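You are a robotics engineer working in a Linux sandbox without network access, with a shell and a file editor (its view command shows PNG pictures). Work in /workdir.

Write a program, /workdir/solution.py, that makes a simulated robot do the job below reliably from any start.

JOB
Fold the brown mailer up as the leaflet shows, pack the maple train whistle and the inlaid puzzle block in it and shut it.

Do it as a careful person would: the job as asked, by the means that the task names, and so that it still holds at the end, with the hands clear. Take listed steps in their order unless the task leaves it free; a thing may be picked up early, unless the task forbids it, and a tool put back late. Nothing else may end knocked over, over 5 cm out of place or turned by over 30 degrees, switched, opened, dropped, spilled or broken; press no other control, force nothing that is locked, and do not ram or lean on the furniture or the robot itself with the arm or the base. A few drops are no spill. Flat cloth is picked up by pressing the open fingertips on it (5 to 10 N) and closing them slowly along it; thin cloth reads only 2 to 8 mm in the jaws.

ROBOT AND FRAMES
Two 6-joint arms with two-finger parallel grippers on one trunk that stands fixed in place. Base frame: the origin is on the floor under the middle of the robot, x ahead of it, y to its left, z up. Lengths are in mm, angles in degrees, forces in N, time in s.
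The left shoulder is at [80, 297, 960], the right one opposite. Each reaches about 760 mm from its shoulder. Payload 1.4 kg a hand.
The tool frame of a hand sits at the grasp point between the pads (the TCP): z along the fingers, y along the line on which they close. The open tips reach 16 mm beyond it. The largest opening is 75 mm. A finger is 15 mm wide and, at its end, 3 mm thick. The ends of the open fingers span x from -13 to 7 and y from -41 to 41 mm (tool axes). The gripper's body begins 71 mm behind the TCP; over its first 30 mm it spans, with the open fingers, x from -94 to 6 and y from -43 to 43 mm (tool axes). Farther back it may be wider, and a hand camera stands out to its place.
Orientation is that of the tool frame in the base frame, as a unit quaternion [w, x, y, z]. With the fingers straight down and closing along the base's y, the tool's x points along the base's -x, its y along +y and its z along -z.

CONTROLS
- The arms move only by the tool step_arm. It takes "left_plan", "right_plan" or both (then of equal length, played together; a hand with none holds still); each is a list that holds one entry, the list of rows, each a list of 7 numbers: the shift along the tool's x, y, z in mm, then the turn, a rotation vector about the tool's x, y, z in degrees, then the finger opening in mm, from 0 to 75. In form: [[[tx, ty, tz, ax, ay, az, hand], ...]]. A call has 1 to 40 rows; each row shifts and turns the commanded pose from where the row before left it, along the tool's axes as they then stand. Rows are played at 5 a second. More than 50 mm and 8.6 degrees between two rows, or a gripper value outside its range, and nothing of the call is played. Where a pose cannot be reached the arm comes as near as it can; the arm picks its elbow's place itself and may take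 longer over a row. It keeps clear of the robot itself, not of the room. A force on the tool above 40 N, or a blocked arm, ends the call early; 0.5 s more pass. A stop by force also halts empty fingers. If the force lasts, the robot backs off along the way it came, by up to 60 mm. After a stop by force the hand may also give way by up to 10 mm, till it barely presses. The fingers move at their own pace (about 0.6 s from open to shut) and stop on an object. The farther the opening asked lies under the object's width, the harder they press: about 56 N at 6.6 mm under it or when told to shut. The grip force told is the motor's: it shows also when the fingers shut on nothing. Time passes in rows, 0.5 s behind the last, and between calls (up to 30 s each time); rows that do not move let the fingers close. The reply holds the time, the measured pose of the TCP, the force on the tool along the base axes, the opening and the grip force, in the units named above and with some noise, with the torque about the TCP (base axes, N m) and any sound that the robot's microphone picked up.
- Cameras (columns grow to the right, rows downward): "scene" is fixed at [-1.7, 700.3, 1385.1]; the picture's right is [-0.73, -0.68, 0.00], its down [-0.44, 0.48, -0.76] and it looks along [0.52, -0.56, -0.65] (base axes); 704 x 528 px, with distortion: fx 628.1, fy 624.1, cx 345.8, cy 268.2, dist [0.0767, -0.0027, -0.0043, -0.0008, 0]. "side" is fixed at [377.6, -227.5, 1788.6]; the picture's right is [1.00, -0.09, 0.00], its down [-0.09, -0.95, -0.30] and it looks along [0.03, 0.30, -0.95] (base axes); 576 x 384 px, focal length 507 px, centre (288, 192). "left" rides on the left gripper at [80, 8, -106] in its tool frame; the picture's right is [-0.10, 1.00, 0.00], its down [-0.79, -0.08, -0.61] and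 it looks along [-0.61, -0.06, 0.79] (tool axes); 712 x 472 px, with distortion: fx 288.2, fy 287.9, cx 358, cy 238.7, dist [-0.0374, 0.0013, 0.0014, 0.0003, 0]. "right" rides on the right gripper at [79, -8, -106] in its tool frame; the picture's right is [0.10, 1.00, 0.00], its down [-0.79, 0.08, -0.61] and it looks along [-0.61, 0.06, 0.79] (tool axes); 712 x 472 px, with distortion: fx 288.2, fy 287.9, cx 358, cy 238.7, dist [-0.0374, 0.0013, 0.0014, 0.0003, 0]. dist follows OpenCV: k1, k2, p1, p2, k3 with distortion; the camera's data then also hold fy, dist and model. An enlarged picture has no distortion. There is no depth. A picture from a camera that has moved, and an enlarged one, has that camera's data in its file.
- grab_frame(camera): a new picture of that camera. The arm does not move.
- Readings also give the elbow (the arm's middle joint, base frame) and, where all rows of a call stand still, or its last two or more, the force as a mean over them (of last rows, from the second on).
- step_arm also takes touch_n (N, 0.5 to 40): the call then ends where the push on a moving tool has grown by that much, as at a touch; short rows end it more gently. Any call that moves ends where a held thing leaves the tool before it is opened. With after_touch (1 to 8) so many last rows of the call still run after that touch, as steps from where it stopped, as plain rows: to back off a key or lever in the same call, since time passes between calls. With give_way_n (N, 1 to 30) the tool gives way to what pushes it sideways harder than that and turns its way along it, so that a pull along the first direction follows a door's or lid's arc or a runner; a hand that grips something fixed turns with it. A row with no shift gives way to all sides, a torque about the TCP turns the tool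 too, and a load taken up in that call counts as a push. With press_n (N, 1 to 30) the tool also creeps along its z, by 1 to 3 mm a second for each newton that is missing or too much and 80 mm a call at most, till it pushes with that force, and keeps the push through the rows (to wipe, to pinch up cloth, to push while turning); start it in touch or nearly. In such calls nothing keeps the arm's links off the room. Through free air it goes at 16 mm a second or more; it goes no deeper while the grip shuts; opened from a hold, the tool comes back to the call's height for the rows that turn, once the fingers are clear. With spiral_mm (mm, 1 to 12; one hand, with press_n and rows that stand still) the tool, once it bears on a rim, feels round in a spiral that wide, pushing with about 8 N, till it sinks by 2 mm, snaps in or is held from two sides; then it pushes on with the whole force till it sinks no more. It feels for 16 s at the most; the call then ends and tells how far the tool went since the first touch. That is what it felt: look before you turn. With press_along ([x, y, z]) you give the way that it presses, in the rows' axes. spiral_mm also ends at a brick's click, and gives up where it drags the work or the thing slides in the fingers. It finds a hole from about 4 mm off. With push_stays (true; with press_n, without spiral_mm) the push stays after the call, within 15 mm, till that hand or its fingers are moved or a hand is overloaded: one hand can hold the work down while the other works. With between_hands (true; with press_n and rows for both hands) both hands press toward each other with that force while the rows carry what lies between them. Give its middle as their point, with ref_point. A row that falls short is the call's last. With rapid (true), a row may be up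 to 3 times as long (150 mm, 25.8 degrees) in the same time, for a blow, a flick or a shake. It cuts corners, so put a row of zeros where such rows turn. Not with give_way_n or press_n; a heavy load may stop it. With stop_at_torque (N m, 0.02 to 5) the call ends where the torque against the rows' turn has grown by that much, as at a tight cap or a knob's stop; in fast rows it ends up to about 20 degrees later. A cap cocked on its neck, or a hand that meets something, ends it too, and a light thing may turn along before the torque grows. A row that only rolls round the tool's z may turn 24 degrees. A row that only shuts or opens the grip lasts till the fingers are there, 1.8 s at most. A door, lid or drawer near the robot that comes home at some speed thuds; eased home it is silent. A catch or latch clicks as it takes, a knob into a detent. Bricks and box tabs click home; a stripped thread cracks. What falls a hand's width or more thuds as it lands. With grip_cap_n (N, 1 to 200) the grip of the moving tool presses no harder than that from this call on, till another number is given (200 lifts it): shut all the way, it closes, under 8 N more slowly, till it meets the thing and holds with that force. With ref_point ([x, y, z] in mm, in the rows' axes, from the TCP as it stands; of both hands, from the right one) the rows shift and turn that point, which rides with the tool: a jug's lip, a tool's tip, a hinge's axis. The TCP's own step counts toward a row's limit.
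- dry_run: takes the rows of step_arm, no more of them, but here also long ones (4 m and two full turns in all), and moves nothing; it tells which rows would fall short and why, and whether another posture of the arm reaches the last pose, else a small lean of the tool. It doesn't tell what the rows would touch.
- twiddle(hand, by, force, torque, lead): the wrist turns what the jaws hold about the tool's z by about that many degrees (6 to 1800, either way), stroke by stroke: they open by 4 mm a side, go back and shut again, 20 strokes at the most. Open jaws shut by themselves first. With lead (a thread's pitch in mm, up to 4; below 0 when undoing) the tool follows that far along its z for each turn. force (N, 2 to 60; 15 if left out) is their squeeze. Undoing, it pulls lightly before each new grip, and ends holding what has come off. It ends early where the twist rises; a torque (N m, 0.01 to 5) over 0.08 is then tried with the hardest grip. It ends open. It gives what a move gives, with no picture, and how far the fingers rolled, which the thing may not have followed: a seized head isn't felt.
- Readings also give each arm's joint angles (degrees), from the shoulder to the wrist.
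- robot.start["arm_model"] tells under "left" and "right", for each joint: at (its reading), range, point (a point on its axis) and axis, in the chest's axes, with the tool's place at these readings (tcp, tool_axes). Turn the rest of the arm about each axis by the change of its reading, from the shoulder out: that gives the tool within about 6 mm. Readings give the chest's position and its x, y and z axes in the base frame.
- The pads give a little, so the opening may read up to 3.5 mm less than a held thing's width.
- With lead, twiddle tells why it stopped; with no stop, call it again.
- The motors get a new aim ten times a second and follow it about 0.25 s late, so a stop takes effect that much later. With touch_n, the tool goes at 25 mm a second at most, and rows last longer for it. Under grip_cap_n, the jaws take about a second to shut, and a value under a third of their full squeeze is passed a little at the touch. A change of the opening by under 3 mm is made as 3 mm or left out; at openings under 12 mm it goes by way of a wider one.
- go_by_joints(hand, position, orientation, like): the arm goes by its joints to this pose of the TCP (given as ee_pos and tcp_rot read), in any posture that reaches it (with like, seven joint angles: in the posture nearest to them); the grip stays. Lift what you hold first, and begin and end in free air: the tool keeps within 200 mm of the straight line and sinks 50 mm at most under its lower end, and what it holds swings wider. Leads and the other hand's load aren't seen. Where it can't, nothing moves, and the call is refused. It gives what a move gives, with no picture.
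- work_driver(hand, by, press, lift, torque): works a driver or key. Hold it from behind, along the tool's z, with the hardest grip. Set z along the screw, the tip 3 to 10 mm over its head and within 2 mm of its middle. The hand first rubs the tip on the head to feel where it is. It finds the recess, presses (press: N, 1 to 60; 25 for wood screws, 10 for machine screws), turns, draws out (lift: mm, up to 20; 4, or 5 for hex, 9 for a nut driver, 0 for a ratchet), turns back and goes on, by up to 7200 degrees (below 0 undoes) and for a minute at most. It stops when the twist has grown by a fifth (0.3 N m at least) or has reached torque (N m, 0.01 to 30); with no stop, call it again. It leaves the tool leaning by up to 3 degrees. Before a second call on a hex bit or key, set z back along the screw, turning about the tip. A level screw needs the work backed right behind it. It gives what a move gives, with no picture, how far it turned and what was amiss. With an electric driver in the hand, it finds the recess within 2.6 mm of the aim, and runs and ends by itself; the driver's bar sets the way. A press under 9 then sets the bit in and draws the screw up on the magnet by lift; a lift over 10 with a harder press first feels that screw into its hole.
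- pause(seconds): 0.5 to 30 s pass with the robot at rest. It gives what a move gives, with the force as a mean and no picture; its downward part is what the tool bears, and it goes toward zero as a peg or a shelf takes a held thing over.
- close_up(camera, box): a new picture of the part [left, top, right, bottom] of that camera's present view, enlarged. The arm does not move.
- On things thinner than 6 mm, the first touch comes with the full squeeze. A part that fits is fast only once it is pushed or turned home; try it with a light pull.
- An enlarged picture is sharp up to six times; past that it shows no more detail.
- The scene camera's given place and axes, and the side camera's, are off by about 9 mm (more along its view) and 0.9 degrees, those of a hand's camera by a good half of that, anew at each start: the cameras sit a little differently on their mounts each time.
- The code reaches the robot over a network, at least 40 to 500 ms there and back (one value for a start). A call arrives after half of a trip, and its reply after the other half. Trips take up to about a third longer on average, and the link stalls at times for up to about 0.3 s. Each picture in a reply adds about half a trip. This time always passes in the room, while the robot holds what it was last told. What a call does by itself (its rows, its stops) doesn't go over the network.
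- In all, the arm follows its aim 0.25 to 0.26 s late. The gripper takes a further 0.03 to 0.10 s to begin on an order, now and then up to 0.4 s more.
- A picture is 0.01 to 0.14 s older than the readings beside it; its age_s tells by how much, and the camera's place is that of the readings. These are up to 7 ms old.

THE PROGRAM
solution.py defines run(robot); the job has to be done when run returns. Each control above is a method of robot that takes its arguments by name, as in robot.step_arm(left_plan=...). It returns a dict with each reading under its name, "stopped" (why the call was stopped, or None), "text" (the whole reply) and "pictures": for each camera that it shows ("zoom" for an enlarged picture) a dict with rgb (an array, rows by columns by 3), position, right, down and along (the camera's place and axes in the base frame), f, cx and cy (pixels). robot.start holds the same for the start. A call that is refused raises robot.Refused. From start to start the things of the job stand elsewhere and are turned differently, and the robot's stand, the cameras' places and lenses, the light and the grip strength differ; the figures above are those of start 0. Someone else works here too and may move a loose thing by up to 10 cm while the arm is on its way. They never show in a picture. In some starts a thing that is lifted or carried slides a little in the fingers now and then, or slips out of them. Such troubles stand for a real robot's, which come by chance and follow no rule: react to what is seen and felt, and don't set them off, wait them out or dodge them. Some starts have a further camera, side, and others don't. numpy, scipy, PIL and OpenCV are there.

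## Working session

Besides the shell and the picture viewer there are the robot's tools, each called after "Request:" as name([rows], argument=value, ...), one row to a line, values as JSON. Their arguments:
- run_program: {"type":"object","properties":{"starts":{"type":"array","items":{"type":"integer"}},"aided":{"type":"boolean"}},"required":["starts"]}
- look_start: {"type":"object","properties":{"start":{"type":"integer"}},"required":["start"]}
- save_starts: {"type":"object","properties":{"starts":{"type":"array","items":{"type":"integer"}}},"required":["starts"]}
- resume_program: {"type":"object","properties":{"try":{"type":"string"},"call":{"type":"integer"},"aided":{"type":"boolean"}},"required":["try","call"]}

Start 0 reads:
time: 0.0
left_ee_pos: [296.9, 260.8, 952.7]
left_tcp_rot: [0.001, 0.001, 1.0, 0.002]
left_contact_force: [-0.5, 0.7, 0.1]
left_wrist_torque: [0.04, 0.01, -0.01]
left_gripper_width: 75.2
left_finger_force: 0.0
left_joint angles: [8.1, 2.8, 0.0, 108.0, 69.2, 90.2, 8.0]
left_elbow: [93.0, 294.9, 1224.0]
right_ee_pos: [298.2, -406.3, 951.1]
right_tcp_rot: [-0.004, 0.001, 1.0, -0.003]
right_contact_force: [0.4, -0.2, 0.9]
right_wrist_torque: [-0.02, 0.01, 0.0]
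right_gripper_width: 75.2
right_finger_force: 0.1
right_joint angles: [-20.4, 7.2, 0.0, 103.6, 69.6, 90.4, -20.3]
right_elbow: [110.0, -317.9, 1222.0]
chest position: [0.1, 0.0, 960.0]
chest axes: [[1.0, -0.0004, 0.0], [0.0004, 1.0, 0.0], [0.0, 0.0, 1.0]]
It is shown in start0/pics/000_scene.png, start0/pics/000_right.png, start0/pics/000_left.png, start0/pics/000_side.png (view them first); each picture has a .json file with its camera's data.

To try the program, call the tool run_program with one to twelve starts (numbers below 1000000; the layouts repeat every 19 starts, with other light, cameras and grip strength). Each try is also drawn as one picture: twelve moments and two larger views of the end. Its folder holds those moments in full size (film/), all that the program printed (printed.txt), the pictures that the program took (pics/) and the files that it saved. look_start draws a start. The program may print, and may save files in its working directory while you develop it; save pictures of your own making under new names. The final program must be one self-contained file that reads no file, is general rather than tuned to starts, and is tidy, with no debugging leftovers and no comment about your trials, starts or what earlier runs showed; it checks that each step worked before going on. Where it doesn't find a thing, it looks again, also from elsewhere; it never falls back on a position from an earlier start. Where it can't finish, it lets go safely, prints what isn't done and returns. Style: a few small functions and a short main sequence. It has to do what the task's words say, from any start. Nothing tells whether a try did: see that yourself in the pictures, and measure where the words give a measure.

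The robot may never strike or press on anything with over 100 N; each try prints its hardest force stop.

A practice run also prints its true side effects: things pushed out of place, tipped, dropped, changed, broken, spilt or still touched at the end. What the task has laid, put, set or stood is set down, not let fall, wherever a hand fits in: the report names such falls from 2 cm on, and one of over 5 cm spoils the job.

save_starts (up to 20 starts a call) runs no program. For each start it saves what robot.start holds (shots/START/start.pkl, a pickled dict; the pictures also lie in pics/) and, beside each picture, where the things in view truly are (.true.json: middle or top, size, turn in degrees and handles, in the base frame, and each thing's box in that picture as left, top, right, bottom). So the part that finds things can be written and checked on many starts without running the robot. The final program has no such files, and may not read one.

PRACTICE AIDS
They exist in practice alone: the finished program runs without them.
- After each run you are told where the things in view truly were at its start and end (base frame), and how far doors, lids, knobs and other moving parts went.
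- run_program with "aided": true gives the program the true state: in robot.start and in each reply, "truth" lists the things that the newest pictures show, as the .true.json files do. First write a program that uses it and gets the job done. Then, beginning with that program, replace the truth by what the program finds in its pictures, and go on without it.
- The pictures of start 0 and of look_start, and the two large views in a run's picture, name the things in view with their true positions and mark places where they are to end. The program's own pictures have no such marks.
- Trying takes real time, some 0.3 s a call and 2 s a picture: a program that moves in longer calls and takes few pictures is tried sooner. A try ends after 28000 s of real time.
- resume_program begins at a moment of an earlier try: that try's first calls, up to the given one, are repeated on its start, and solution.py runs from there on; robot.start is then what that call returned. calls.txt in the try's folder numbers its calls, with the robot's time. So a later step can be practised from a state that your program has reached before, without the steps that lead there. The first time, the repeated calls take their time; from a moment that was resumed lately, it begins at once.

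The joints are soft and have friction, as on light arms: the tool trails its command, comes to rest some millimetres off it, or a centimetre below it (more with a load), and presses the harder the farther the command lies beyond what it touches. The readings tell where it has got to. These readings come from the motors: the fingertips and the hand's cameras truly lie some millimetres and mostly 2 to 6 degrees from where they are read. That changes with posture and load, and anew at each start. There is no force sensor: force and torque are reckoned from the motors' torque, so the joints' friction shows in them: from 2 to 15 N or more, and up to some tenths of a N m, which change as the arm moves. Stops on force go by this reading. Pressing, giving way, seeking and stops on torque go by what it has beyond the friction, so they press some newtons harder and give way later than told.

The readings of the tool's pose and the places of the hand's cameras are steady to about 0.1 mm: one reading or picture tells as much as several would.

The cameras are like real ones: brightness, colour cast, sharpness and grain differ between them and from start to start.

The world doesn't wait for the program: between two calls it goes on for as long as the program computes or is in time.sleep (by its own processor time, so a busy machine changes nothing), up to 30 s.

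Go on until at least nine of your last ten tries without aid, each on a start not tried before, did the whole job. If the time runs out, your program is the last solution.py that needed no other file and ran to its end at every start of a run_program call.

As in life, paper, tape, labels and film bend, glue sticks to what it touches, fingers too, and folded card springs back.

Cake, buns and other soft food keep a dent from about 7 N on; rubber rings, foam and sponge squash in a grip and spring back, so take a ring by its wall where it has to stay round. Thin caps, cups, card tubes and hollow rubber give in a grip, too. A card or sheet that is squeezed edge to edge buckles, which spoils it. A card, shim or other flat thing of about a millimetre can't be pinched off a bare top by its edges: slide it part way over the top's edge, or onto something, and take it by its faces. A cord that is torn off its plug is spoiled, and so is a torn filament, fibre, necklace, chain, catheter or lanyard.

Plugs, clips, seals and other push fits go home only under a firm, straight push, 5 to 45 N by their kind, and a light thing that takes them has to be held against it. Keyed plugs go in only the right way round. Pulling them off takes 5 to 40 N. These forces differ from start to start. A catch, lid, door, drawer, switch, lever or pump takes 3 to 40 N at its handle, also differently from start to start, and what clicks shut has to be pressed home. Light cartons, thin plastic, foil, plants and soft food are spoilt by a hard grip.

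```bash
cd /workdir; ls -laR . | head -50; nproc; free -g; python3 -c "import cv2, scipy, numpy; print(cv2.__version__, scipy.__version__, numpy.__version__)"
```

```text
.:
total 16
drwxr-xr-x  4 agent agent 4096 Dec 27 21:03 .
drwxr-xr-x 22 root  root  4096 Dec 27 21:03 ..
drwxr-xr-x  2 agent agent 4096 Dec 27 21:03 pics
drwxr-xr-x  3 agent agent 4096 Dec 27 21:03 start0

./pics:
total 8
drwxr-xr-x 2 agent agent 4096 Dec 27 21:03 .
drwxr-xr-x 4 agent agent 4096 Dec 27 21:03 ..

./start0:
total 12
drwxr-xr-x 3 agent agent 4096 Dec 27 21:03 .
drwxr-xr-x 4 agent agent 4096 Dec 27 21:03 ..
drwxr-xr-x 2 agent agent 4096 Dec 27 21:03 pics

./start0/pics:
total 2032
drwxr-xr-x 2 agent agent   4096 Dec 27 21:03 .
drwxr-xr-x 3 agent agent   4096 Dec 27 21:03 ..
-rw-r--r-- 1 agent agent    273 Jan  1  1970 000_left.json
-rw-r--r-- 1 agent agent 527079 Jan  1  1970 000_left.png
-rw-r--r-- 1 agent agent    275 Jan  1  1970 000_right.json
-rw-r--r-- 1 agent agent 514500 Jan  1  1970 000_right.png
-rw-r--r-- 1 agent agent    276 Jan  1  1970 000_scene.json
-rw-r--r-- 1 agent agent 605028 Jan  1  1970 000_scene.png
-rw-r--r-- 1 agent agent    194 Jan  1  1970 000_side.json
-rw-r--r-- 1 agent agent 405382 Jan  1  1970 000_side.png
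2
               total        used        free      shared  buff/cache   available
Mem:               3           0           3           0           0           3
Swap:              0           0           0
4.12.0 1.16.1 2.3.5
```

View /workdir/start0/pics/000_scene.png

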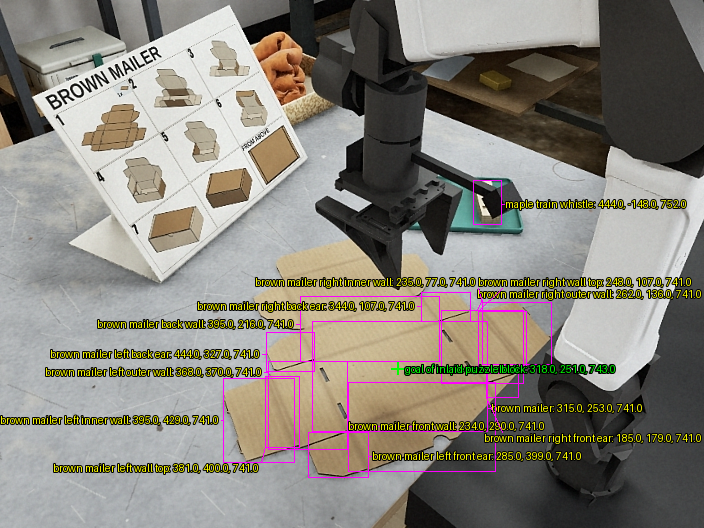

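View /workdir/start0/pics/000_right.png

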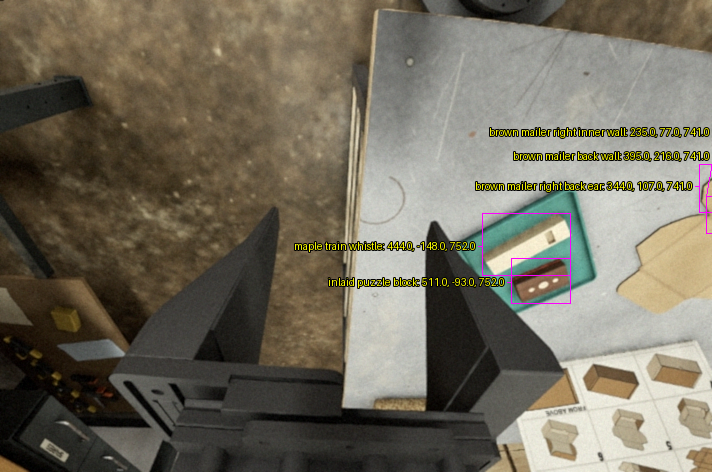

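View /workdir/start0/pics/000_left.png

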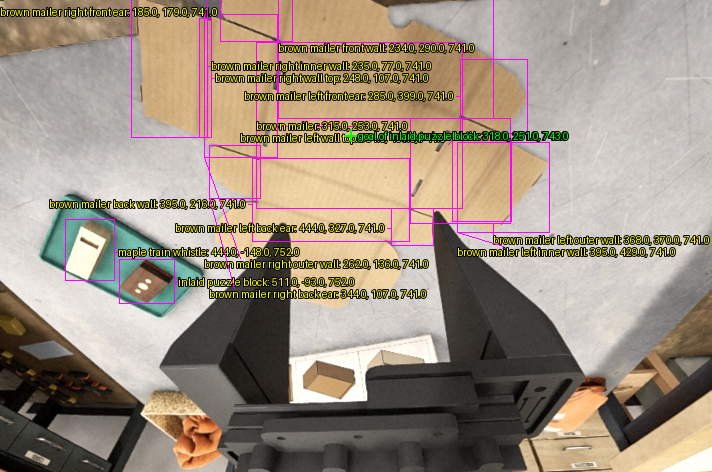

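View /workdir/start0/pics/000_side.png

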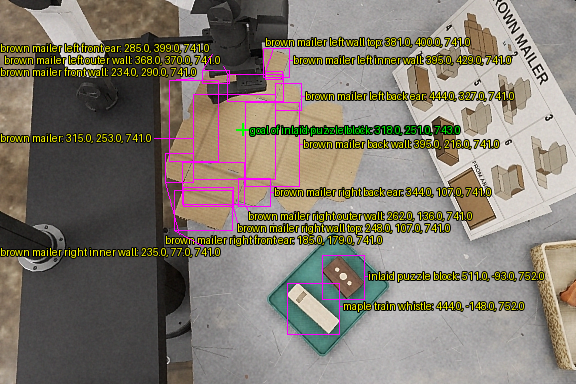

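Request:
save_starts(starts=[0,1,2,3,4,5,6,7,8,9,10,11,12,13,14,15,16,17,18])

```text
shots/0: start.pkl, pics/000_scene.true.json, pics/000_right.true.json, pics/000_left.true.json, pics/000_side.true.json
shots/1: start.pkl, pics/000_scene.true.json, pics/000_right.true.json, pics/000_left.true.json, pics/000_side.true.json
shots/2: start.pkl, pics/000_scene.true.json, pics/000_right.true.json, pics/000_left.true.json, pics/000_side.true.json
shots/3: start.pkl, pics/000_scene.true.json, pics/000_right.true.json, pics/000_left.true.json, pics/000_side.true.json
shots/4: start.pkl, pics/000_scene.true.json, pics/000_right.true.json, pics/000_left.true.json, pics/000_side.true.json
shots/5: start.pkl, pics/000_scene.true.json, pics/000_right.true.json, pics/000_left.true.json, pics/000_side.true.json
shots/6: start.pkl, pics/000_scene.true.json, pics/000_right.true.json, pics/000_left.true.json, pics/000_side.true.json
shots/7: start.pkl, pics/000_scene.true.json, pics/000_right.true.json, pics/000_left.true.json, pics/000_side.true.json
shots/8: start.pkl, pics/000_scene.true.json, pics/000_right.true.json, pics/000_left.true.json, pics/000_side.true.json
shots/9: start.pkl, pics/000_scene.true.json, pics/000_right.true.json, pics/000_left.true.json, pics/000_side.true.json
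shots/10: start.pkl, pics/000_scene.true.json, pics/000_right.true.json, pics/000_left.true.json, pics/000_side.true.json
shots/11: start.pkl, pics/000_scene.true.json, pics/000_right.true.json, pics/000_left.true.json, pics/000_side.true.json
shots/12: start.pkl, pics/000_scene.true.json, pics/000_right.true.json, pics/000_left.true.json, pics/000_side.true.json
shots/13: start.pkl, pics/000_scene.true.json, pics/000_right.true.json, pics/000_left.true.json, pics/000_side.true.json
shots/14: start.pkl, pics/000_scene.true.json, pics/000_right.true.json, pics/000_left.true.json, pics/000_side.true.json
shots/15: start.pkl, pics/000_scene.true.json, pics/000_right.true.json, pics/000_left.true.json, pics/000_side.true.json
shots/16: start.pkl, pics/000_scene.true.json, pics/000_right.true.json, pics/000_left.true.json, pics/000_side.true.json
shots/17: start.pkl, pics/000_scene.true.json, pics/000_right.true.json, pics/000_left.true.json, pics/000_side.true.json
shots/18: start.pkl, pics/000_scene.true.json, pics/000_right.true.json, pics/000_left.true.json, pics/000_side.true.json
```

```bash
cd /workdir; cat start0/pics/*.json; ls -R shots | head -40
```

```text
{"position": [216.8, 268.8, 1060.1], "right": [0.0965, 0.9953, 0.0053], "down": [0.785, -0.0794, 0.6143], "along": [0.6119, -0.0551, -0.789], "f": 288.2, "cx": 358.0, "cy": 238.7, "fy": 287.9, "dist": [-0.0374, 0.0013, 0.0014, 0.0003, 0], "model": "radial", "age_s": 0.121}{"position": [220.0, -413.0, 1057.6], "right": [-0.0977, 0.9952, -0.0027], "down": [0.7919, 0.0794, 0.6054], "along": [0.6027, 0.057, -0.7959], "f": 288.2, "cx": 358.0, "cy": 238.7, "fy": 287.9, "dist": [-0.0374, 0.0013, 0.0014, 0.0003, 0], "model": "radial", "age_s": 0.124}{"position": [-1.7, 700.3, 1385.1], "right": [-0.7345, -0.6787, 0.0],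 "down": [-0.4406, 0.4769, -0.7605], "along": [0.5161, -0.5586, -0.6493], "f": 628.1, "cx": 345.8, "cy": 268.2, "fy": 624.1, "dist": [0.0767, -0.0027, -0.0043, -0.0008, 0], "model": "radial", "age_s": 0.123}{"position": [377.6, -227.5, 1788.6], "right": [0.9956, -0.094, 0.0], "down": [-0.0898, -0.9508, -0.2965], "along": [0.0279, 0.2951, -0.955], "f": 507.2, "cx": 288.0, "cy": 192.0, "age_s": 0.13}shots:
0
1
10
11
12
13
14
15
16
17
18
2
3
4
5
6
7
8
9

shots/0:
pics
start.pkl

shots/0/pics:
000_left.json
000_left.png
000_left.true.json
000_right.json
000_right.png
000_right.true.json
000_scene.json
000_scene.png
000_scene.true.json
000_side.json
000_side.png
000_side.true.json

shots/1:
```

```bash
cd /workdir; python3 -c "
import json
for c in ['scene','side']:
    d=json.load(open(f'shots/0/pics/000_{c}.true.json'))
    print(c, type(d))
    if isinstance(d,dict):
        for k,v in d.items(): print(k, v)
    else:
        for v in d: print(v)
"
python3 -c "
import pickle
d=pickle.load(open('/workdir/shots/0/start.pkl','rb'))
for k,v in d.items():
    if k!='pictures': print(k, ':', v)
for c,p in d['pictures'].items(): print(c, {k:(v if k!='rgb' else v.shape) for k,v in p.items()})
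"
```

```text
scene <class 'dict'>
time_s 0.0
things [{'name': 'brown mailer', 'centre': [315.0, 253.0, 741.0], 'size': [196.0, 118.0, 3.0], 'yaw': -114.0, 'tilt': 0, 'foot_top_z': [740.0, 743.0], 'box': [312, 321, 487, 431]}, {'name': 'maple train whistle', 'centre': [444.0, -148.0, 752.0], 'size': [110.0, 32.0, 17.0], 'yaw': -48.0, 'tilt': 0, 'foot_top_z': [744.0, 761.0], 'box': [473, 180, 501, 224]}, {'name': 'brown mailer inside', 'top': [318.0, 251.0, 743.0], 'size': [152.0, 91.0], 'yaw': -114.0}, {'name': 'inlaid puzzle block', 'centre': [511.0, -93.0, 752.0], 'size': [75.0, 48.0, 17.0], 'yaw': -55.0, 'tilt': 0, 'foot_top_z': [744.0, 761.0]}, {'name': 'brown mailer front wall', 'centre': [234.0, 290.0, 741.0], 'moves': 'turns', 'axis': [0.41, 0.91, 0.0], 'pivot': [261.0, 277.0, 741.0], 'now': 0.0, 'shut_open': [90.0, 0.0], 'box': [348, 382, 495, 471]}, {'name': 'brown mailer back wall', 'centre': [395.0, 216.0, 741.0], 'moves': 'turns', 'axis': [-0.41, -0.91, 0.0], 'pivot': [368.0, 229.0, 741.0], 'now': -0.0, 'shut_open': [90.0, 0.0], 'box': [300, 296, 439, 361]}, {'name': 'brown mailer right outer wall', 'centre': [262.0, 136.0, 741.0], 'moves': 'turns', 'axis': [-0.91, 0.41, 0.0], 'pivot': [274.0, 164.0, 741.0], 'now': -0.0, 'shut_open': [90.0, 0.0], 'box': [441, 310, 523, 383]}, {'name': 'brown mailer left outer wall', 'centre': [368.0, 370.0, 741.0], 'moves': 'turns', 'axis': [0.91, -0.41, 0.0], 'pivot': [355.0, 343.0, 741.0], 'now': -0.0, 'shut_open': [90.0, 0.0], 'box': [268, 361, 347, 449]}, {'name': 'brown mailer right front ear', 'centre': [185.0, 179.0, 741.0], 'handles': [[180.0, 158.0, 741.0]], 'moves': 'turns', 'axis': [-0.91, 0.41, 0.0], 'pivot': [194.0, 204.0, 741.0], 'now': -0.0, 'shut_open': [90.0, 0.0], 'box': [486, 373, 518, 397]}, {'name': 'brown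 mailer left front ear', 'centre': [285.0, 399.0, 741.0], 'handles': [[298.0, 417.0, 741.0]], 'moves': 'turns', 'axis': [0.91, -0.41, 0.0], 'pivot': [273.0, 376.0, 741.0], 'now': -0.0, 'shut_open': [90.0, 0.0], 'box': [308, 432, 368, 477]}, {'name': 'brown mailer right back ear', 'centre': [344.0, 107.0, 741.0], 'handles': [[332.0, 89.0, 741.0]], 'moves': 'turns', 'axis': [-0.91, 0.41, 0.0], 'pivot': [357.0, 130.0, 741.0], 'now': 0.0, 'shut_open': [90.0, 0.0], 'box': [421, 292, 470, 321]}, {'name': 'brown mailer right wall top', 'centre': [248.0, 107.0, 741.0], 'moves': 'turns', 'axis': [-0.91, 0.41, 0.0], 'pivot': [250.0, 110.0, 741.0], 'now': 0.0, 'shut_open': [90.0, 0.0], 'box': [478, 311, 526, 367]}, {'name': 'brown mailer left back ear', 'centre': [444.0, 327.0, 741.0], 'handles': [[449.0, 348.0, 741.0]], 'moves': 'turns', 'axis': [0.91, -0.41, 0.0], 'pivot': [435.0, 303.0, 741.0], 'now': 0.0, 'shut_open': [90.0, 0.0], 'box': [266, 332, 314, 371]}, {'name': 'brown mailer left wall top', 'centre': [381.0, 400.0, 741.0], 'moves': 'turns', 'axis': [0.91, -0.41, 0.0], 'pivot': [380.0, 396.0, 741.0], 'now': 0.0, 'shut_open': [90.0, 0.0], 'box': [265, 376, 299, 447]}, {'name': 'brown mailer right inner wall', 'centre': [235.0, 77.0, 741.0], 'handles': [[226.0, 58.0, 741.0]], 'moves': 'turns', 'axis': [-0.91, 0.41, 0.0], 'pivot': [247.0, 104.0, 741.0], 'now': 0.0, 'shut_open': [90.0, 0.0], 'box': [482, 302, 551, 364]}, {'name': 'brown mailer left inner wall', 'centre': [395.0, 429.0, 741.0], 'handles': [[403.0, 448.0, 741.0]], 'moves': 'turns', 'axis': [0.91, -0.41, 0.0], 'pivot': [383.0, 402.0, 741.0], 'now': 0.0, 'shut_open': [90.0, 0.0], 'box': [223, 378, 294, 462]}]
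side <class 'dict'>
time_s 0.0
things [{'name': 'brown mailer', 'centre': [315.0, 253.0, 741.0], 'size': [196.0, 118.0, 3.0], 'yaw': -114.0, 'tilt': 0, 'foot_top_z': [740.0, 743.0], 'box': [193, 94, 275, 179]}, {'name': 'maple train whistle', 'centre': [444.0, -148.0, 752.0], 'size': [110.0, 32.0, 17.0], 'yaw': -48.0, 'tilt': 0, 'foot_top_z': [744.0, 761.0], 'box': [287, 283, 339, 334]}, {'name': 'brown mailer inside', 'top': [318.0, 251.0, 743.0], 'size': [152.0, 91.0], 'yaw': -114.0}, {'name': 'inlaid puzzle block', 'centre': [511.0, -93.0, 752.0], 'size': [75.0, 48.0, 17.0], 'yaw': -55.0, 'tilt': 0, 'foot_top_z': [744.0, 761.0], 'box': [322, 255, 364, 299]}, {'name': 'brown mailer front wall', 'centre': [234.0, 290.0, 741.0], 'moves': 'turns', 'axis': [0.41, 0.91, 0.0], 'pivot': [261.0, 277.0, 741.0], 'now': 0.0, 'shut_open': [90.0, 0.0], 'box': [169, 80, 218, 161]}, {'name': 'brown mailer back wall', 'centre': [395.0, 216.0, 741.0], 'moves': 'turns', 'axis': [-0.41, -0.91, 0.0], 'pivot': [368.0, 229.0, 741.0], 'now': -0.0, 'shut_open': [90.0, 0.0], 'box': [245, 102, 299, 186]}, {'name': 'brown mailer right outer wall', 'centre': [262.0, 136.0, 741.0], 'moves': 'turns', 'axis': [-0.91, 0.41, 0.0], 'pivot': [274.0, 164.0, 741.0], 'now': -0.0, 'shut_open': [90.0, 0.0], 'box': [182, 162, 244, 204]}, {'name': 'brown mailer left outer wall', 'centre': [368.0, 370.0, 741.0], 'moves': 'turns', 'axis': [0.91, -0.41, 0.0], 'pivot': [355.0, 343.0, 741.0], 'now': -0.0, 'shut_open': [90.0, 0.0], 'box': [227, 74, 283, 101]}, {'name': 'brown mailer right front ear', 'centre': [185.0, 179.0, 741.0], 'handles': [[180.0, 158.0, 741.0]], 'moves': 'turns', 'axis': [-0.91, 0.41, 0.0], 'pivot': [194.0, 204.0, 741.0], 'now': -0.0, 'shut_open': [90.0, 0.0], 'box': [165, 153, 193, 182]}, {'name':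 'brown mailer left front ear', 'centre': [285.0, 399.0, 741.0], 'handles': [[298.0, 417.0, 741.0]], 'moves': 'turns', 'axis': [0.91, -0.41, 0.0], 'pivot': [273.0, 376.0, 741.0], 'now': -0.0, 'shut_open': [90.0, 0.0], 'box': [202, 70, 229, 83]}, {'name': 'brown mailer right back ear', 'centre': [344.0, 107.0, 741.0], 'handles': [[332.0, 89.0, 741.0]], 'moves': 'turns', 'axis': [-0.91, 0.41, 0.0], 'pivot': [357.0, 130.0, 741.0], 'now': 0.0, 'shut_open': [90.0, 0.0], 'box': [238, 178, 270, 206]}, {'name': 'brown mailer right wall top', 'centre': [248.0, 107.0, 741.0], 'moves': 'turns', 'axis': [-0.91, 0.41, 0.0], 'pivot': [250.0, 110.0, 741.0], 'now': 0.0, 'shut_open': [90.0, 0.0], 'box': [183, 187, 233, 206]}, {'name': 'brown mailer left back ear', 'centre': [444.0, 327.0, 741.0], 'handles': [[449.0, 348.0, 741.0]], 'moves': 'turns', 'axis': [0.91, -0.41, 0.0], 'pivot': [435.0, 303.0, 741.0], 'now': 0.0, 'shut_open': [90.0, 0.0], 'box': [275, 83, 301, 110]}, {'name': 'brown mailer left wall top', 'centre': [381.0, 400.0, 741.0], 'moves': 'turns', 'axis': [0.91, -0.41, 0.0], 'pivot': [380.0, 396.0, 741.0], 'now': 0.0, 'shut_open': [90.0, 0.0], 'box': [265, 71, 282, 79]}, {'name': 'brown mailer right inner wall', 'centre': [235.0, 77.0, 741.0], 'handles': [[226.0, 58.0, 741.0]], 'moves': 'turns', 'axis': [-0.91, 0.41, 0.0], 'pivot': [247.0, 104.0, 741.0], 'now': 0.0, 'shut_open': [90.0, 0.0], 'box': [174, 190, 232, 230]}, {'name': 'brown mailer left inner wall', 'centre': [395.0, 429.0, 741.0], 'handles': [[403.0, 448.0, 741.0]], 'moves': 'turns', 'axis': [0.91, -0.41, 0.0], 'pivot': [383.0, 402.0, 741.0], 'now': 0.0, 'shut_open': [90.0, 0.0], 'box': [263, 48, 289, 77]}]
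stopped : None
text : time: 0.0
left_ee_pos: [296.9, 260.8, 952.7]
left_tcp_rot: [0.001, 0.001, 1.0, 0.002]
left_contact_force: [-0.5, 0.7, 0.1]
left_wrist_torque: [0.04, 0.01, -0.01]
left_gripper_width: 75.2
left_finger_force: 0.0
left_joint angles: [8.1, 2.8, 0.0, 108.0, 69.2, 90.2, 8.0]
left_elbow: [93.0, 294.9, 1224.0]
right_ee_pos: [298.2, -406.3, 951.1]
right_tcp_rot: [-0.004, 0.001, 1.0, -0.003]
right_contact_force: [0.4, -0.2, 0.9]
right_wrist_torque: [-0.02, 0.01, 0.0]
right_gripper_width: 75.2
right_finger_force: 0.1
right_joint angles: [-20.4, 7.2, 0.0, 103.6, 69.6, 90.4, -20.3]
right_elbow: [110.0, -317.9, 1222.0]
chest position: [0.1, 0.0, 960.0]
chest axes: [[1.0, -0.0004, 0.0], [0.0004, 1.0, 0.0], [0.0, 0.0, 1.0]]
time : 0.0
left_ee_pos : [296.9, 260.8, 952.7]
left_tcp_rot : [0.001, 0.001, 1.0, 0.002]
left_contact_force : [-0.5, 0.7, 0.1]
left_wrist_torque : [0.04, 0.01, -0.01]
left_gripper_width : 75.2
left_finger_force : 0.0
left_joint angles : [8.1, 2.8, 0.0, 108.0, 69.2, 90.2, 8.0]
left_elbow : [93.0, 294.9, 1224.0]
right_ee_pos : [298.2, -406.3, 951.1]
right_tcp_rot : [-0.004, 0.001, 1.0, -0.003]
right_contact_force : [0.4, -0.2, 0.9]
right_wrist_torque : [-0.02, 0.01, 0.0]
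right_gripper_width : 75.2
right_finger_force : 0.1
right_joint angles : [-20.4, 7.2, 0.0, 103.6, 69.6, 90.4, -20.3]
right_elbow : [110.0, -317.9, 1222.0]
chest position : [0.1, 0.0, 960.0]
chest axes : [[1.0, -0.0004, 0.0], [0.0004, 1.0, 0.0], [0.0, 0.0, 1.0]]
arm_model : {'left': {'at': [8.06, 2.77, 0.0, 107.97, 69.18, 90.23, 8.01], 'range': [[-148.0, 173.0], [-88.0, 118.0], [0.0, 0.0], [2.0, 175.0], [-88.0, 88.0], [2.0, 178.0], [-118.0, 118.0]], 'point': [[60.0, 300.0, -40.9], [79.8, 297.2, 0.0], [79.8, 297.2, 0.0], [92.4, 295.4, 263.7], [340.3, 260.3, 233.1], [379.5, 254.7, 159.1], [340.5, 260.4, 123.8]], 'axis': [[0.0, 0.0, -1.0], [0.1402, 0.9901, 0.0], [0.0, 0.0, 0.0], [0.1402, 0.9901, 0.0], [0.1402, 0.9901, 0.0], [0.9901, -0.1402, 0.0014], [-0.002, -0.0038, 1.0]], 'slides': [False, False, False, False, False, False, False], 'tcp': [296.7, 261.0, -7.3], 'tool_axes': [[-1.0, 0.0009, -0.002], [0.0009, 1.0, 0.0038], [0.002, 0.0038, -1.0]]}, 'right': {'at': [-20.37, 7.2, 0.0, 103.64, 69.57, 90.44, -20.27], 'range': [[-148.0, 173.0], [-88.0, 118.0], [0.0, 0.0], [2.0, 175.0], [-88.0, 88.0], [2.0, 178.0], [-118.0, 118.0]], 'point': [[60.0, -300.0, -40.9], [78.8, -306.9, 0.0], [78.8, -306.9, 0.0], [109.8, -318.4, 261.9], [344.4, -405.6, 230.8], [381.0, -419.2, 156.6], [343.6, -405.6, 121.5]], 'axis': [[0.0, 0.0, 1.0], [0.3481, 0.9375, 0.0], [0.0, 0.0, 0.0], [0.3481, 0.9375, 0.0], [0.3481, 0.9375, 0.0], [-0.9374, 0.3481, 0.0071], [-0.0093, -0.0047, -0.9999]], 'slides': [False, False, False, False, False, False, False], 'tcp': [298.4, -406.1, -9.0], 'tool_axes': [[-1.0, 0.0018, 0.0093], [0.0017, 1.0, -0.0048], [-0.0093, -0.0047, -0.9999]]}}
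scene {'position': array([  -1.7,  700.3, 1385.1]), 'right': array([-0.7345, -0.6787,  0.    ]), 'down': array([-0.4406,  0.4769, -0.7605]), 'along': array([ 0.5161, -0.5586, -0.6493]), 'f': 628.1, 'cx': 345.8, 'cy': 268.2, 'fy': 624.1, 'dist': array([ 0.0767, -0.0027, -0.0043, -0.0008,  0.    ]), 'model': 'radial', 'age_s': 0.123, 'rgb': (528, 704, 3)}
right {'position': array([ 220. , -413. , 1057.6]), 'right': array([-0.0977,  0.9952, -0.0027]), 'down': array([0.7919, 0.0794, 0.6054]), 'along': array([ 0.6027,  0.057 , -0.7959]), 'f': 288.2, 'cx': 358.0, 'cy': 238.7, 'fy': 287.9, 'dist': array([-0.0374,  0.0013,  0.0014,  0.0003,  0.    ]), 'model': 'radial', 'age_s': 0.124, 'rgb': (472, 712, 3)}
left {'position': array([ 216.8,  268.8, 1060.1]), 'right': array([0.0965, 0.9953, 0.0053]), 'down': array([ 0.785 , -0.0794,  0.6143]), 'along': array([ 0.6119, -0.0551, -0.789 ]), 'f': 288.2, 'cx': 358.0, 'cy': 238.7, 'fy': 287.9, 'dist': array([-0.0374,  0.0013,  0.0014,  0.0003,  0.    ]), 'model': 'radial', 'age_s': 0.121, 'rgb': (472, 712, 3)}
side {'position': array([ 377.6, -227.5, 1788.6]), 'right': array([ 0.9956, -0.094 ,  0.    ]), 'down': array([-0.0898, -0.9508, -0.2965]), 'along': array([ 0.0279,  0.2951, -0.955 ]), 'f': 507.2, 'cx': 288.0, 'cy': 192.0, 'age_s': 0.13, 'rgb': (384, 576, 3)}
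```

```bash
cd /workdir; mkdir -p my; python3 -c "
import cv2, numpy as np
ims=[cv2.imread(f'shots/{i}/pics/000_scene.png') for i in range(19)]
print([im.shape for im in ims])
for k in range(0,19,6):
    sub=[cv2.resize(im,(704,528)) for im in ims[k:k+6]]
    for j,s in enumerate(sub): cv2.putText(s,str(k+j),(10,30),0,1,(0,0,255),2)
    while len(sub)<6: sub.append(np.zeros_like(sub[0]))
    cv2.imwrite(f'my/scenes_{k}.png',np.vstack([np.hstack(sub[:3]),np.hstack(sub[3:])]))
import os
print([os.path.exists(f'shots/{i}/pics/000_side.png') for i in range(19)])
"
```

```text
[(528, 704, 3), (528, 704, 3), (528, 704, 3), (528, 704, 3), (528, 704, 3), (528, 704, 3), (528, 704, 3), (528, 704, 3), (528, 704, 3), (528, 704, 3), (528, 704, 3), (528, 704, 3), (528, 704, 3), (528, 704, 3), (528, 704, 3), (528, 704, 3), (528, 704, 3), (528, 704, 3), (528, 704, 3)]
[True, True, True, True, True, True, True, True, True, True, True, True, True, True, True, True, True, True, True]
```

View /workdir/my/scenes_0.png

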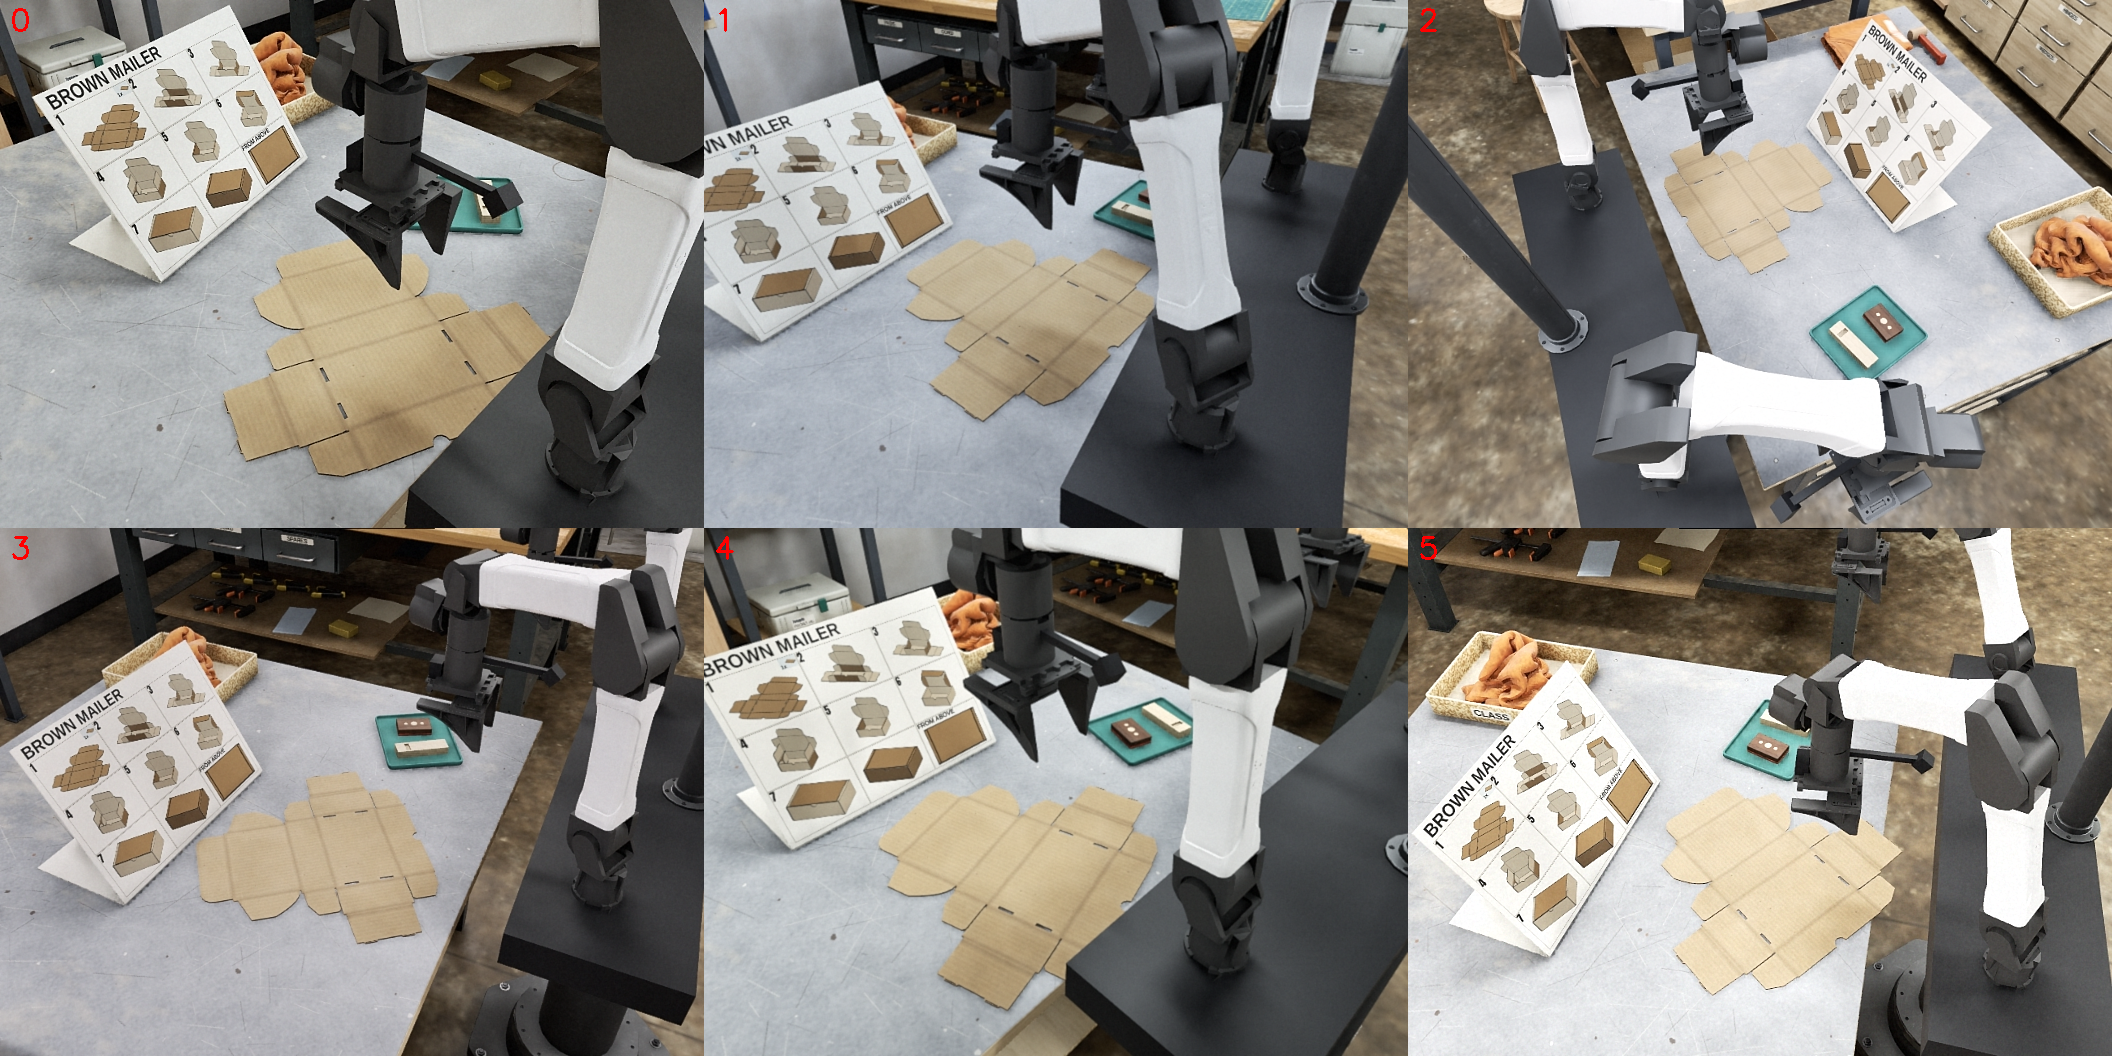

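```bash
cd /workdir; python3 -c "
import json, pickle, numpy as np
for s in range(19):
    T={}
    for c in ['scene','side','left','right']:
        for t in json.load(open(f'shots/{s}/pics/000_{c}.true.json'))['things']: T[t['name']]=t
    d=pickle.load(open(f'shots/{s}/start.pkl','rb'))
    m=T['brown mailer']; w=T['maple train whistle']; b=T['inlaid puzzle block']
    print(s, m['centre'],m['size'],m['yaw'],'|',w['centre'],w['size'],w['yaw'],'|',b['centre'],b['size'],b['yaw'],'| cam',d['pictures']['scene']['position'],d['pictures']['side']['position'], d['left_ee_pos'], d['right_ee_pos'], len(T))
print(set(T))
"
```

```text
0 [315.0, 253.0, 741.0] [196.0, 118.0, 3.0] -114.0 | [444.0, -148.0, 752.0] [110.0, 32.0, 17.0] -48.0 | [511.0, -93.0, 752.0] [75.0, 48.0, 17.0] -55.0 | cam [  -1.7  700.3 1385.1] [ 377.6 -227.5 1788.6] [296.9, 260.8, 952.7] [298.2, -406.3, 951.1] 16
1 [330.0, 99.0, 741.0] [196.0, 118.0, 3.0] -103.0 | [310.0, -261.0, 752.0] [110.0, 32.0, 17.0] 172.0 | [293.0, -346.0, 752.0] [75.0, 48.0, 17.0] 165.0 | cam [  54.8  705.8 1350.2] [ 280.7  315.8 1751.4] [323.7, 88.5, 953.6] [315.1, -233.5, 952.7] 16
2 [371.0, 273.0, 741.0] [196.0, 118.0, 3.0] -82.0 | [478.0, -200.0, 752.0] [110.0, 32.0, 17.0] -73.0 | [562.0, -179.0, 752.0] [75.0, 48.0, 17.0] -80.0 | cam [ 148.3 -461.6 1658.5] [  51.2  278.9 2124. ] [317.0, 233.3, 1014.2] [290.0, -418.7, 951.7] 16
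3 [468.0, 237.0, 741.0] [196.0, 118.0, 3.0] -53.0 | [461.0, -93.0, 752.0] [110.0, 32.0, 17.0] -146.0 | [506.0, -168.0, 752.0] [75.0, 48.0, 17.0] -153.0 | cam [ 100.  1098.9 1616.4] [ 279.7  257.1 1849.9] [283.9, 175.5, 1006.5] [288.0, -421.8, 951.3] 16
4 [332.0, 276.0, 741.0] [196.0, 118.0, 3.0] -74.0 | [468.0, -176.0, 752.0] [110.0, 32.0, 17.0] -11.0 | [490.0, -92.0, 752.0] [75.0, 48.0, 17.0] -18.0 | cam [-108.3  707.6 1424.7] [ 436.6  -66.7 1861.3] [310.8, 297.3, 1021.0] [298.8, -401.5, 993.2] 16
5 [389.0, 175.0, 741.0] [196.0, 118.0, 3.0] -127.0 | [487.0, -255.0, 752.0] [110.0, 32.0, 17.0] -12.0 | [510.0, -171.0, 752.0] [75.0, 48.0, 17.0] -19.0 | cam [ 302.5  865.7 1801.3] [ 472.9  105.1 1836.1] [307.7, 128.4, 953.7] [336.8, -511.9, 954.8] 16
6 [397.0, 57.0, 741.0] [196.0, 118.0, 3.0] -103.0 | [540.0, -360.0, 752.0] [110.0, 32.0, 17.0] -71.0 | [623.0, -336.0, 752.0] [75.0, 48.0, 17.0] -78.0 | cam [ 324.4  593.2 1429.5] [ 495.8 -206.  1820.3] [265.5, 61.5, 1001.8] [272.0, -577.9, 954.4] 16
7 [264.0, 111.0, 741.0] [196.0, 118.0, 3.0] -87.0 | [251.0, -220.0, 752.0] [110.0, 32.0, 17.0] -139.0 | [305.0, -288.0, 752.0] [75.0, 48.0, 17.0] -146.0 | cam [ 127.5  789.7 1346.2] [ 356.6  364.5 1751.4] [321.0, 96.7, 953.5] [295.2, -154.9, 1007.1] 16
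8 [329.0, 240.0, 741.0] [196.0, 118.0, 3.0] -68.0 | [450.0, -77.0, 752.0] [110.0, 32.0, 17.0] -133.0 | [511.0, -139.0, 752.0] [75.0, 48.0, 17.0] -140.0 | cam [ 368.7 -627.1 1568.4] [ 187.3  -26.7 1818.3] [318.5, 234.1, 976.9] [297.7, -408.1, 971.8] 16
9 [409.0, 166.0, 741.0] [196.0, 118.0, 3.0] -82.0 | [441.0, -247.0, 752.0] [110.0, 32.0, 17.0] -82.0 | [528.0, -239.0, 752.0] [75.0, 48.0, 17.0] -89.0 | cam [-317.7  720.2 2211.7] [ 472.3  167.7 2187.9] [307.8, 126.5, 953.4] [263.9, -463.1, 994.4] 16
10 [467.0, 205.0, 741.0] [196.0, 118.0, 3.0] -58.0 | [543.0, -120.0, 752.0] [110.0, 32.0, 17.0] 130.0 | [473.0, -172.0, 752.0] [75.0, 48.0, 17.0] 123.0 | cam [ 251.4 -536.8 1668. ] [ 792.7  184.9 1813. ] [327.3, 222.5, 952.8] [282.1, -434.6, 971.9] 16
11 [356.0, 51.0, 741.0] [196.0, 118.0, 3.0] -96.0 | [396.0, -294.0, 752.0] [110.0, 32.0, 17.0] -162.0 | [418.0, -378.0, 752.0] [75.0, 48.0, 17.0] -169.0 | cam [ 325.   662.4 1399.8] [ 494.9  -28.7 1790.5] [271.7, 35.0, 953.9] [302.4, -252.1, 1011.2] 16
12 [367.0, 205.0, 741.0] [196.0, 118.0, 3.0] -111.0 | [352.0, -146.0, 752.0] [110.0, 32.0, 17.0] -132.0 | [413.0, -207.0, 752.0] [75.0, 48.0, 17.0] -139.0 | cam [  91.5  433.8 1672.7] [ 719.   -82.7 1787.3] [296.2, 152.6, 974.8] [282.7, -433.2, 993.4] 16
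13 [299.0, 222.0, 741.0] [196.0, 118.0, 3.0] -95.0 | [495.0, -179.0, 752.0] [110.0, 32.0, 17.0] 46.0 | [436.0, -115.0, 752.0] [75.0, 48.0, 17.0] 39.0 | cam [ -78.8 -410.8 1732.2] [ 188.5  516.1 2174.6] [322.3, 229.0, 953.4] [365.4, -466.3, 951.0] 16
14 [303.0, 160.0, 741.0] [196.0, 118.0, 3.0] -83.0 | [448.0, -312.0, 752.0] [110.0, 32.0, 17.0] -37.0 | [504.0, -246.0, 752.0] [75.0, 48.0, 17.0] -44.0 | cam [ 217.4  461.6 1647.9] [ 681.8   46.6 1775.3] [260.6, 79.4, 993.1] [254.1, -468.6, 1019.4] 16
15 [418.0, 30.0, 741.0] [196.0, 118.0, 3.0] -86.0 | [463.0, -294.0, 752.0] [110.0, 32.0, 17.0] 124.0 | [389.0, -339.0, 752.0] [75.0, 48.0, 17.0] 117.0 | cam [ -26.4 -619.  1923.9] [  32.5  247.1 2105.5] [296.9, 407.7, 989.7] [291.4, -264.6, 1005.1] 16
16 [325.0, 108.0, 741.0] [196.0, 118.0, 3.0] -86.0 | [295.0, -268.0, 752.0] [110.0, 32.0, 17.0] -96.0 | [381.0, -283.0, 752.0] [75.0, 48.0, 17.0] -103.0 | cam [ 142.7  680.6 1382.2] [ 223.2  185.8 1731.9] [256.5, 97.1, 1012.8] [290.9, -163.6, 1015.0] 16
17 [472.0, 242.0, 741.0] [196.0, 118.0, 3.0] -129.0 | [500.0, -187.0, 752.0] [110.0, 32.0, 17.0] -30.0 | [547.0, -113.0, 752.0] [75.0, 48.0, 17.0] -37.0 | cam [ 258.5  761.9 1421. ] [ 259.7 -218.5 1793.1] [309.7, 244.2, 1015.8] [288.6, -428.8, 951.0] 16
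18 [276.0, 164.0, 741.0] [196.0, 118.0, 3.0] -64.0 | [346.0, -246.0, 752.0] [110.0, 32.0, 17.0] -117.0 | [421.0, -289.0, 752.0] [75.0, 48.0, 17.0] -124.0 | cam [1040.1 -143.9 1443.1] [ 271.4 -196.6 1766.6] [295.8, 153.7, 1018.8] [313.3, -112.9, 953.1] 16
{'brown mailer right wall top', 'brown mailer left back ear', 'brown mailer lid', 'maple train whistle', 'brown mailer right back ear', 'inlaid puzzle block', 'brown mailer right front ear', 'brown mailer inside', 'brown mailer right inner wall', 'brown mailer right outer wall', 'order tray', 'brown mailer back wall', 'brown mailer front wall', 'brown mailer left outer wall', 'brown mailer left front ear', 'brown mailer'}
```

```bash
cd /workdir; cat > solution.py << 'EOF'
import numpy as np, cv2
def run(robot):
    print(robot.start.get('truth'))
    for box in ([30,0,320,290],[55,90,175,170],[130,50,230,125],[190,25,280,95],[105,145,195,215],[165,110,245,180],[215,75,295,145],[135,190,225,265],[190,150,270,220],[235,115,310,195],[210,230,560,490],[210,350,400,490],[230,230,440,350], [400,280,560,400]):
        r = robot.close_up(camera='scene', box=box)
        print(r['text'][:300], {k:(v if k!='rgb' else v.shape) for k,v in r['pictures']['zoom'].items()})
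    print(dir(robot))
EOF
```

```text
(no output)
```

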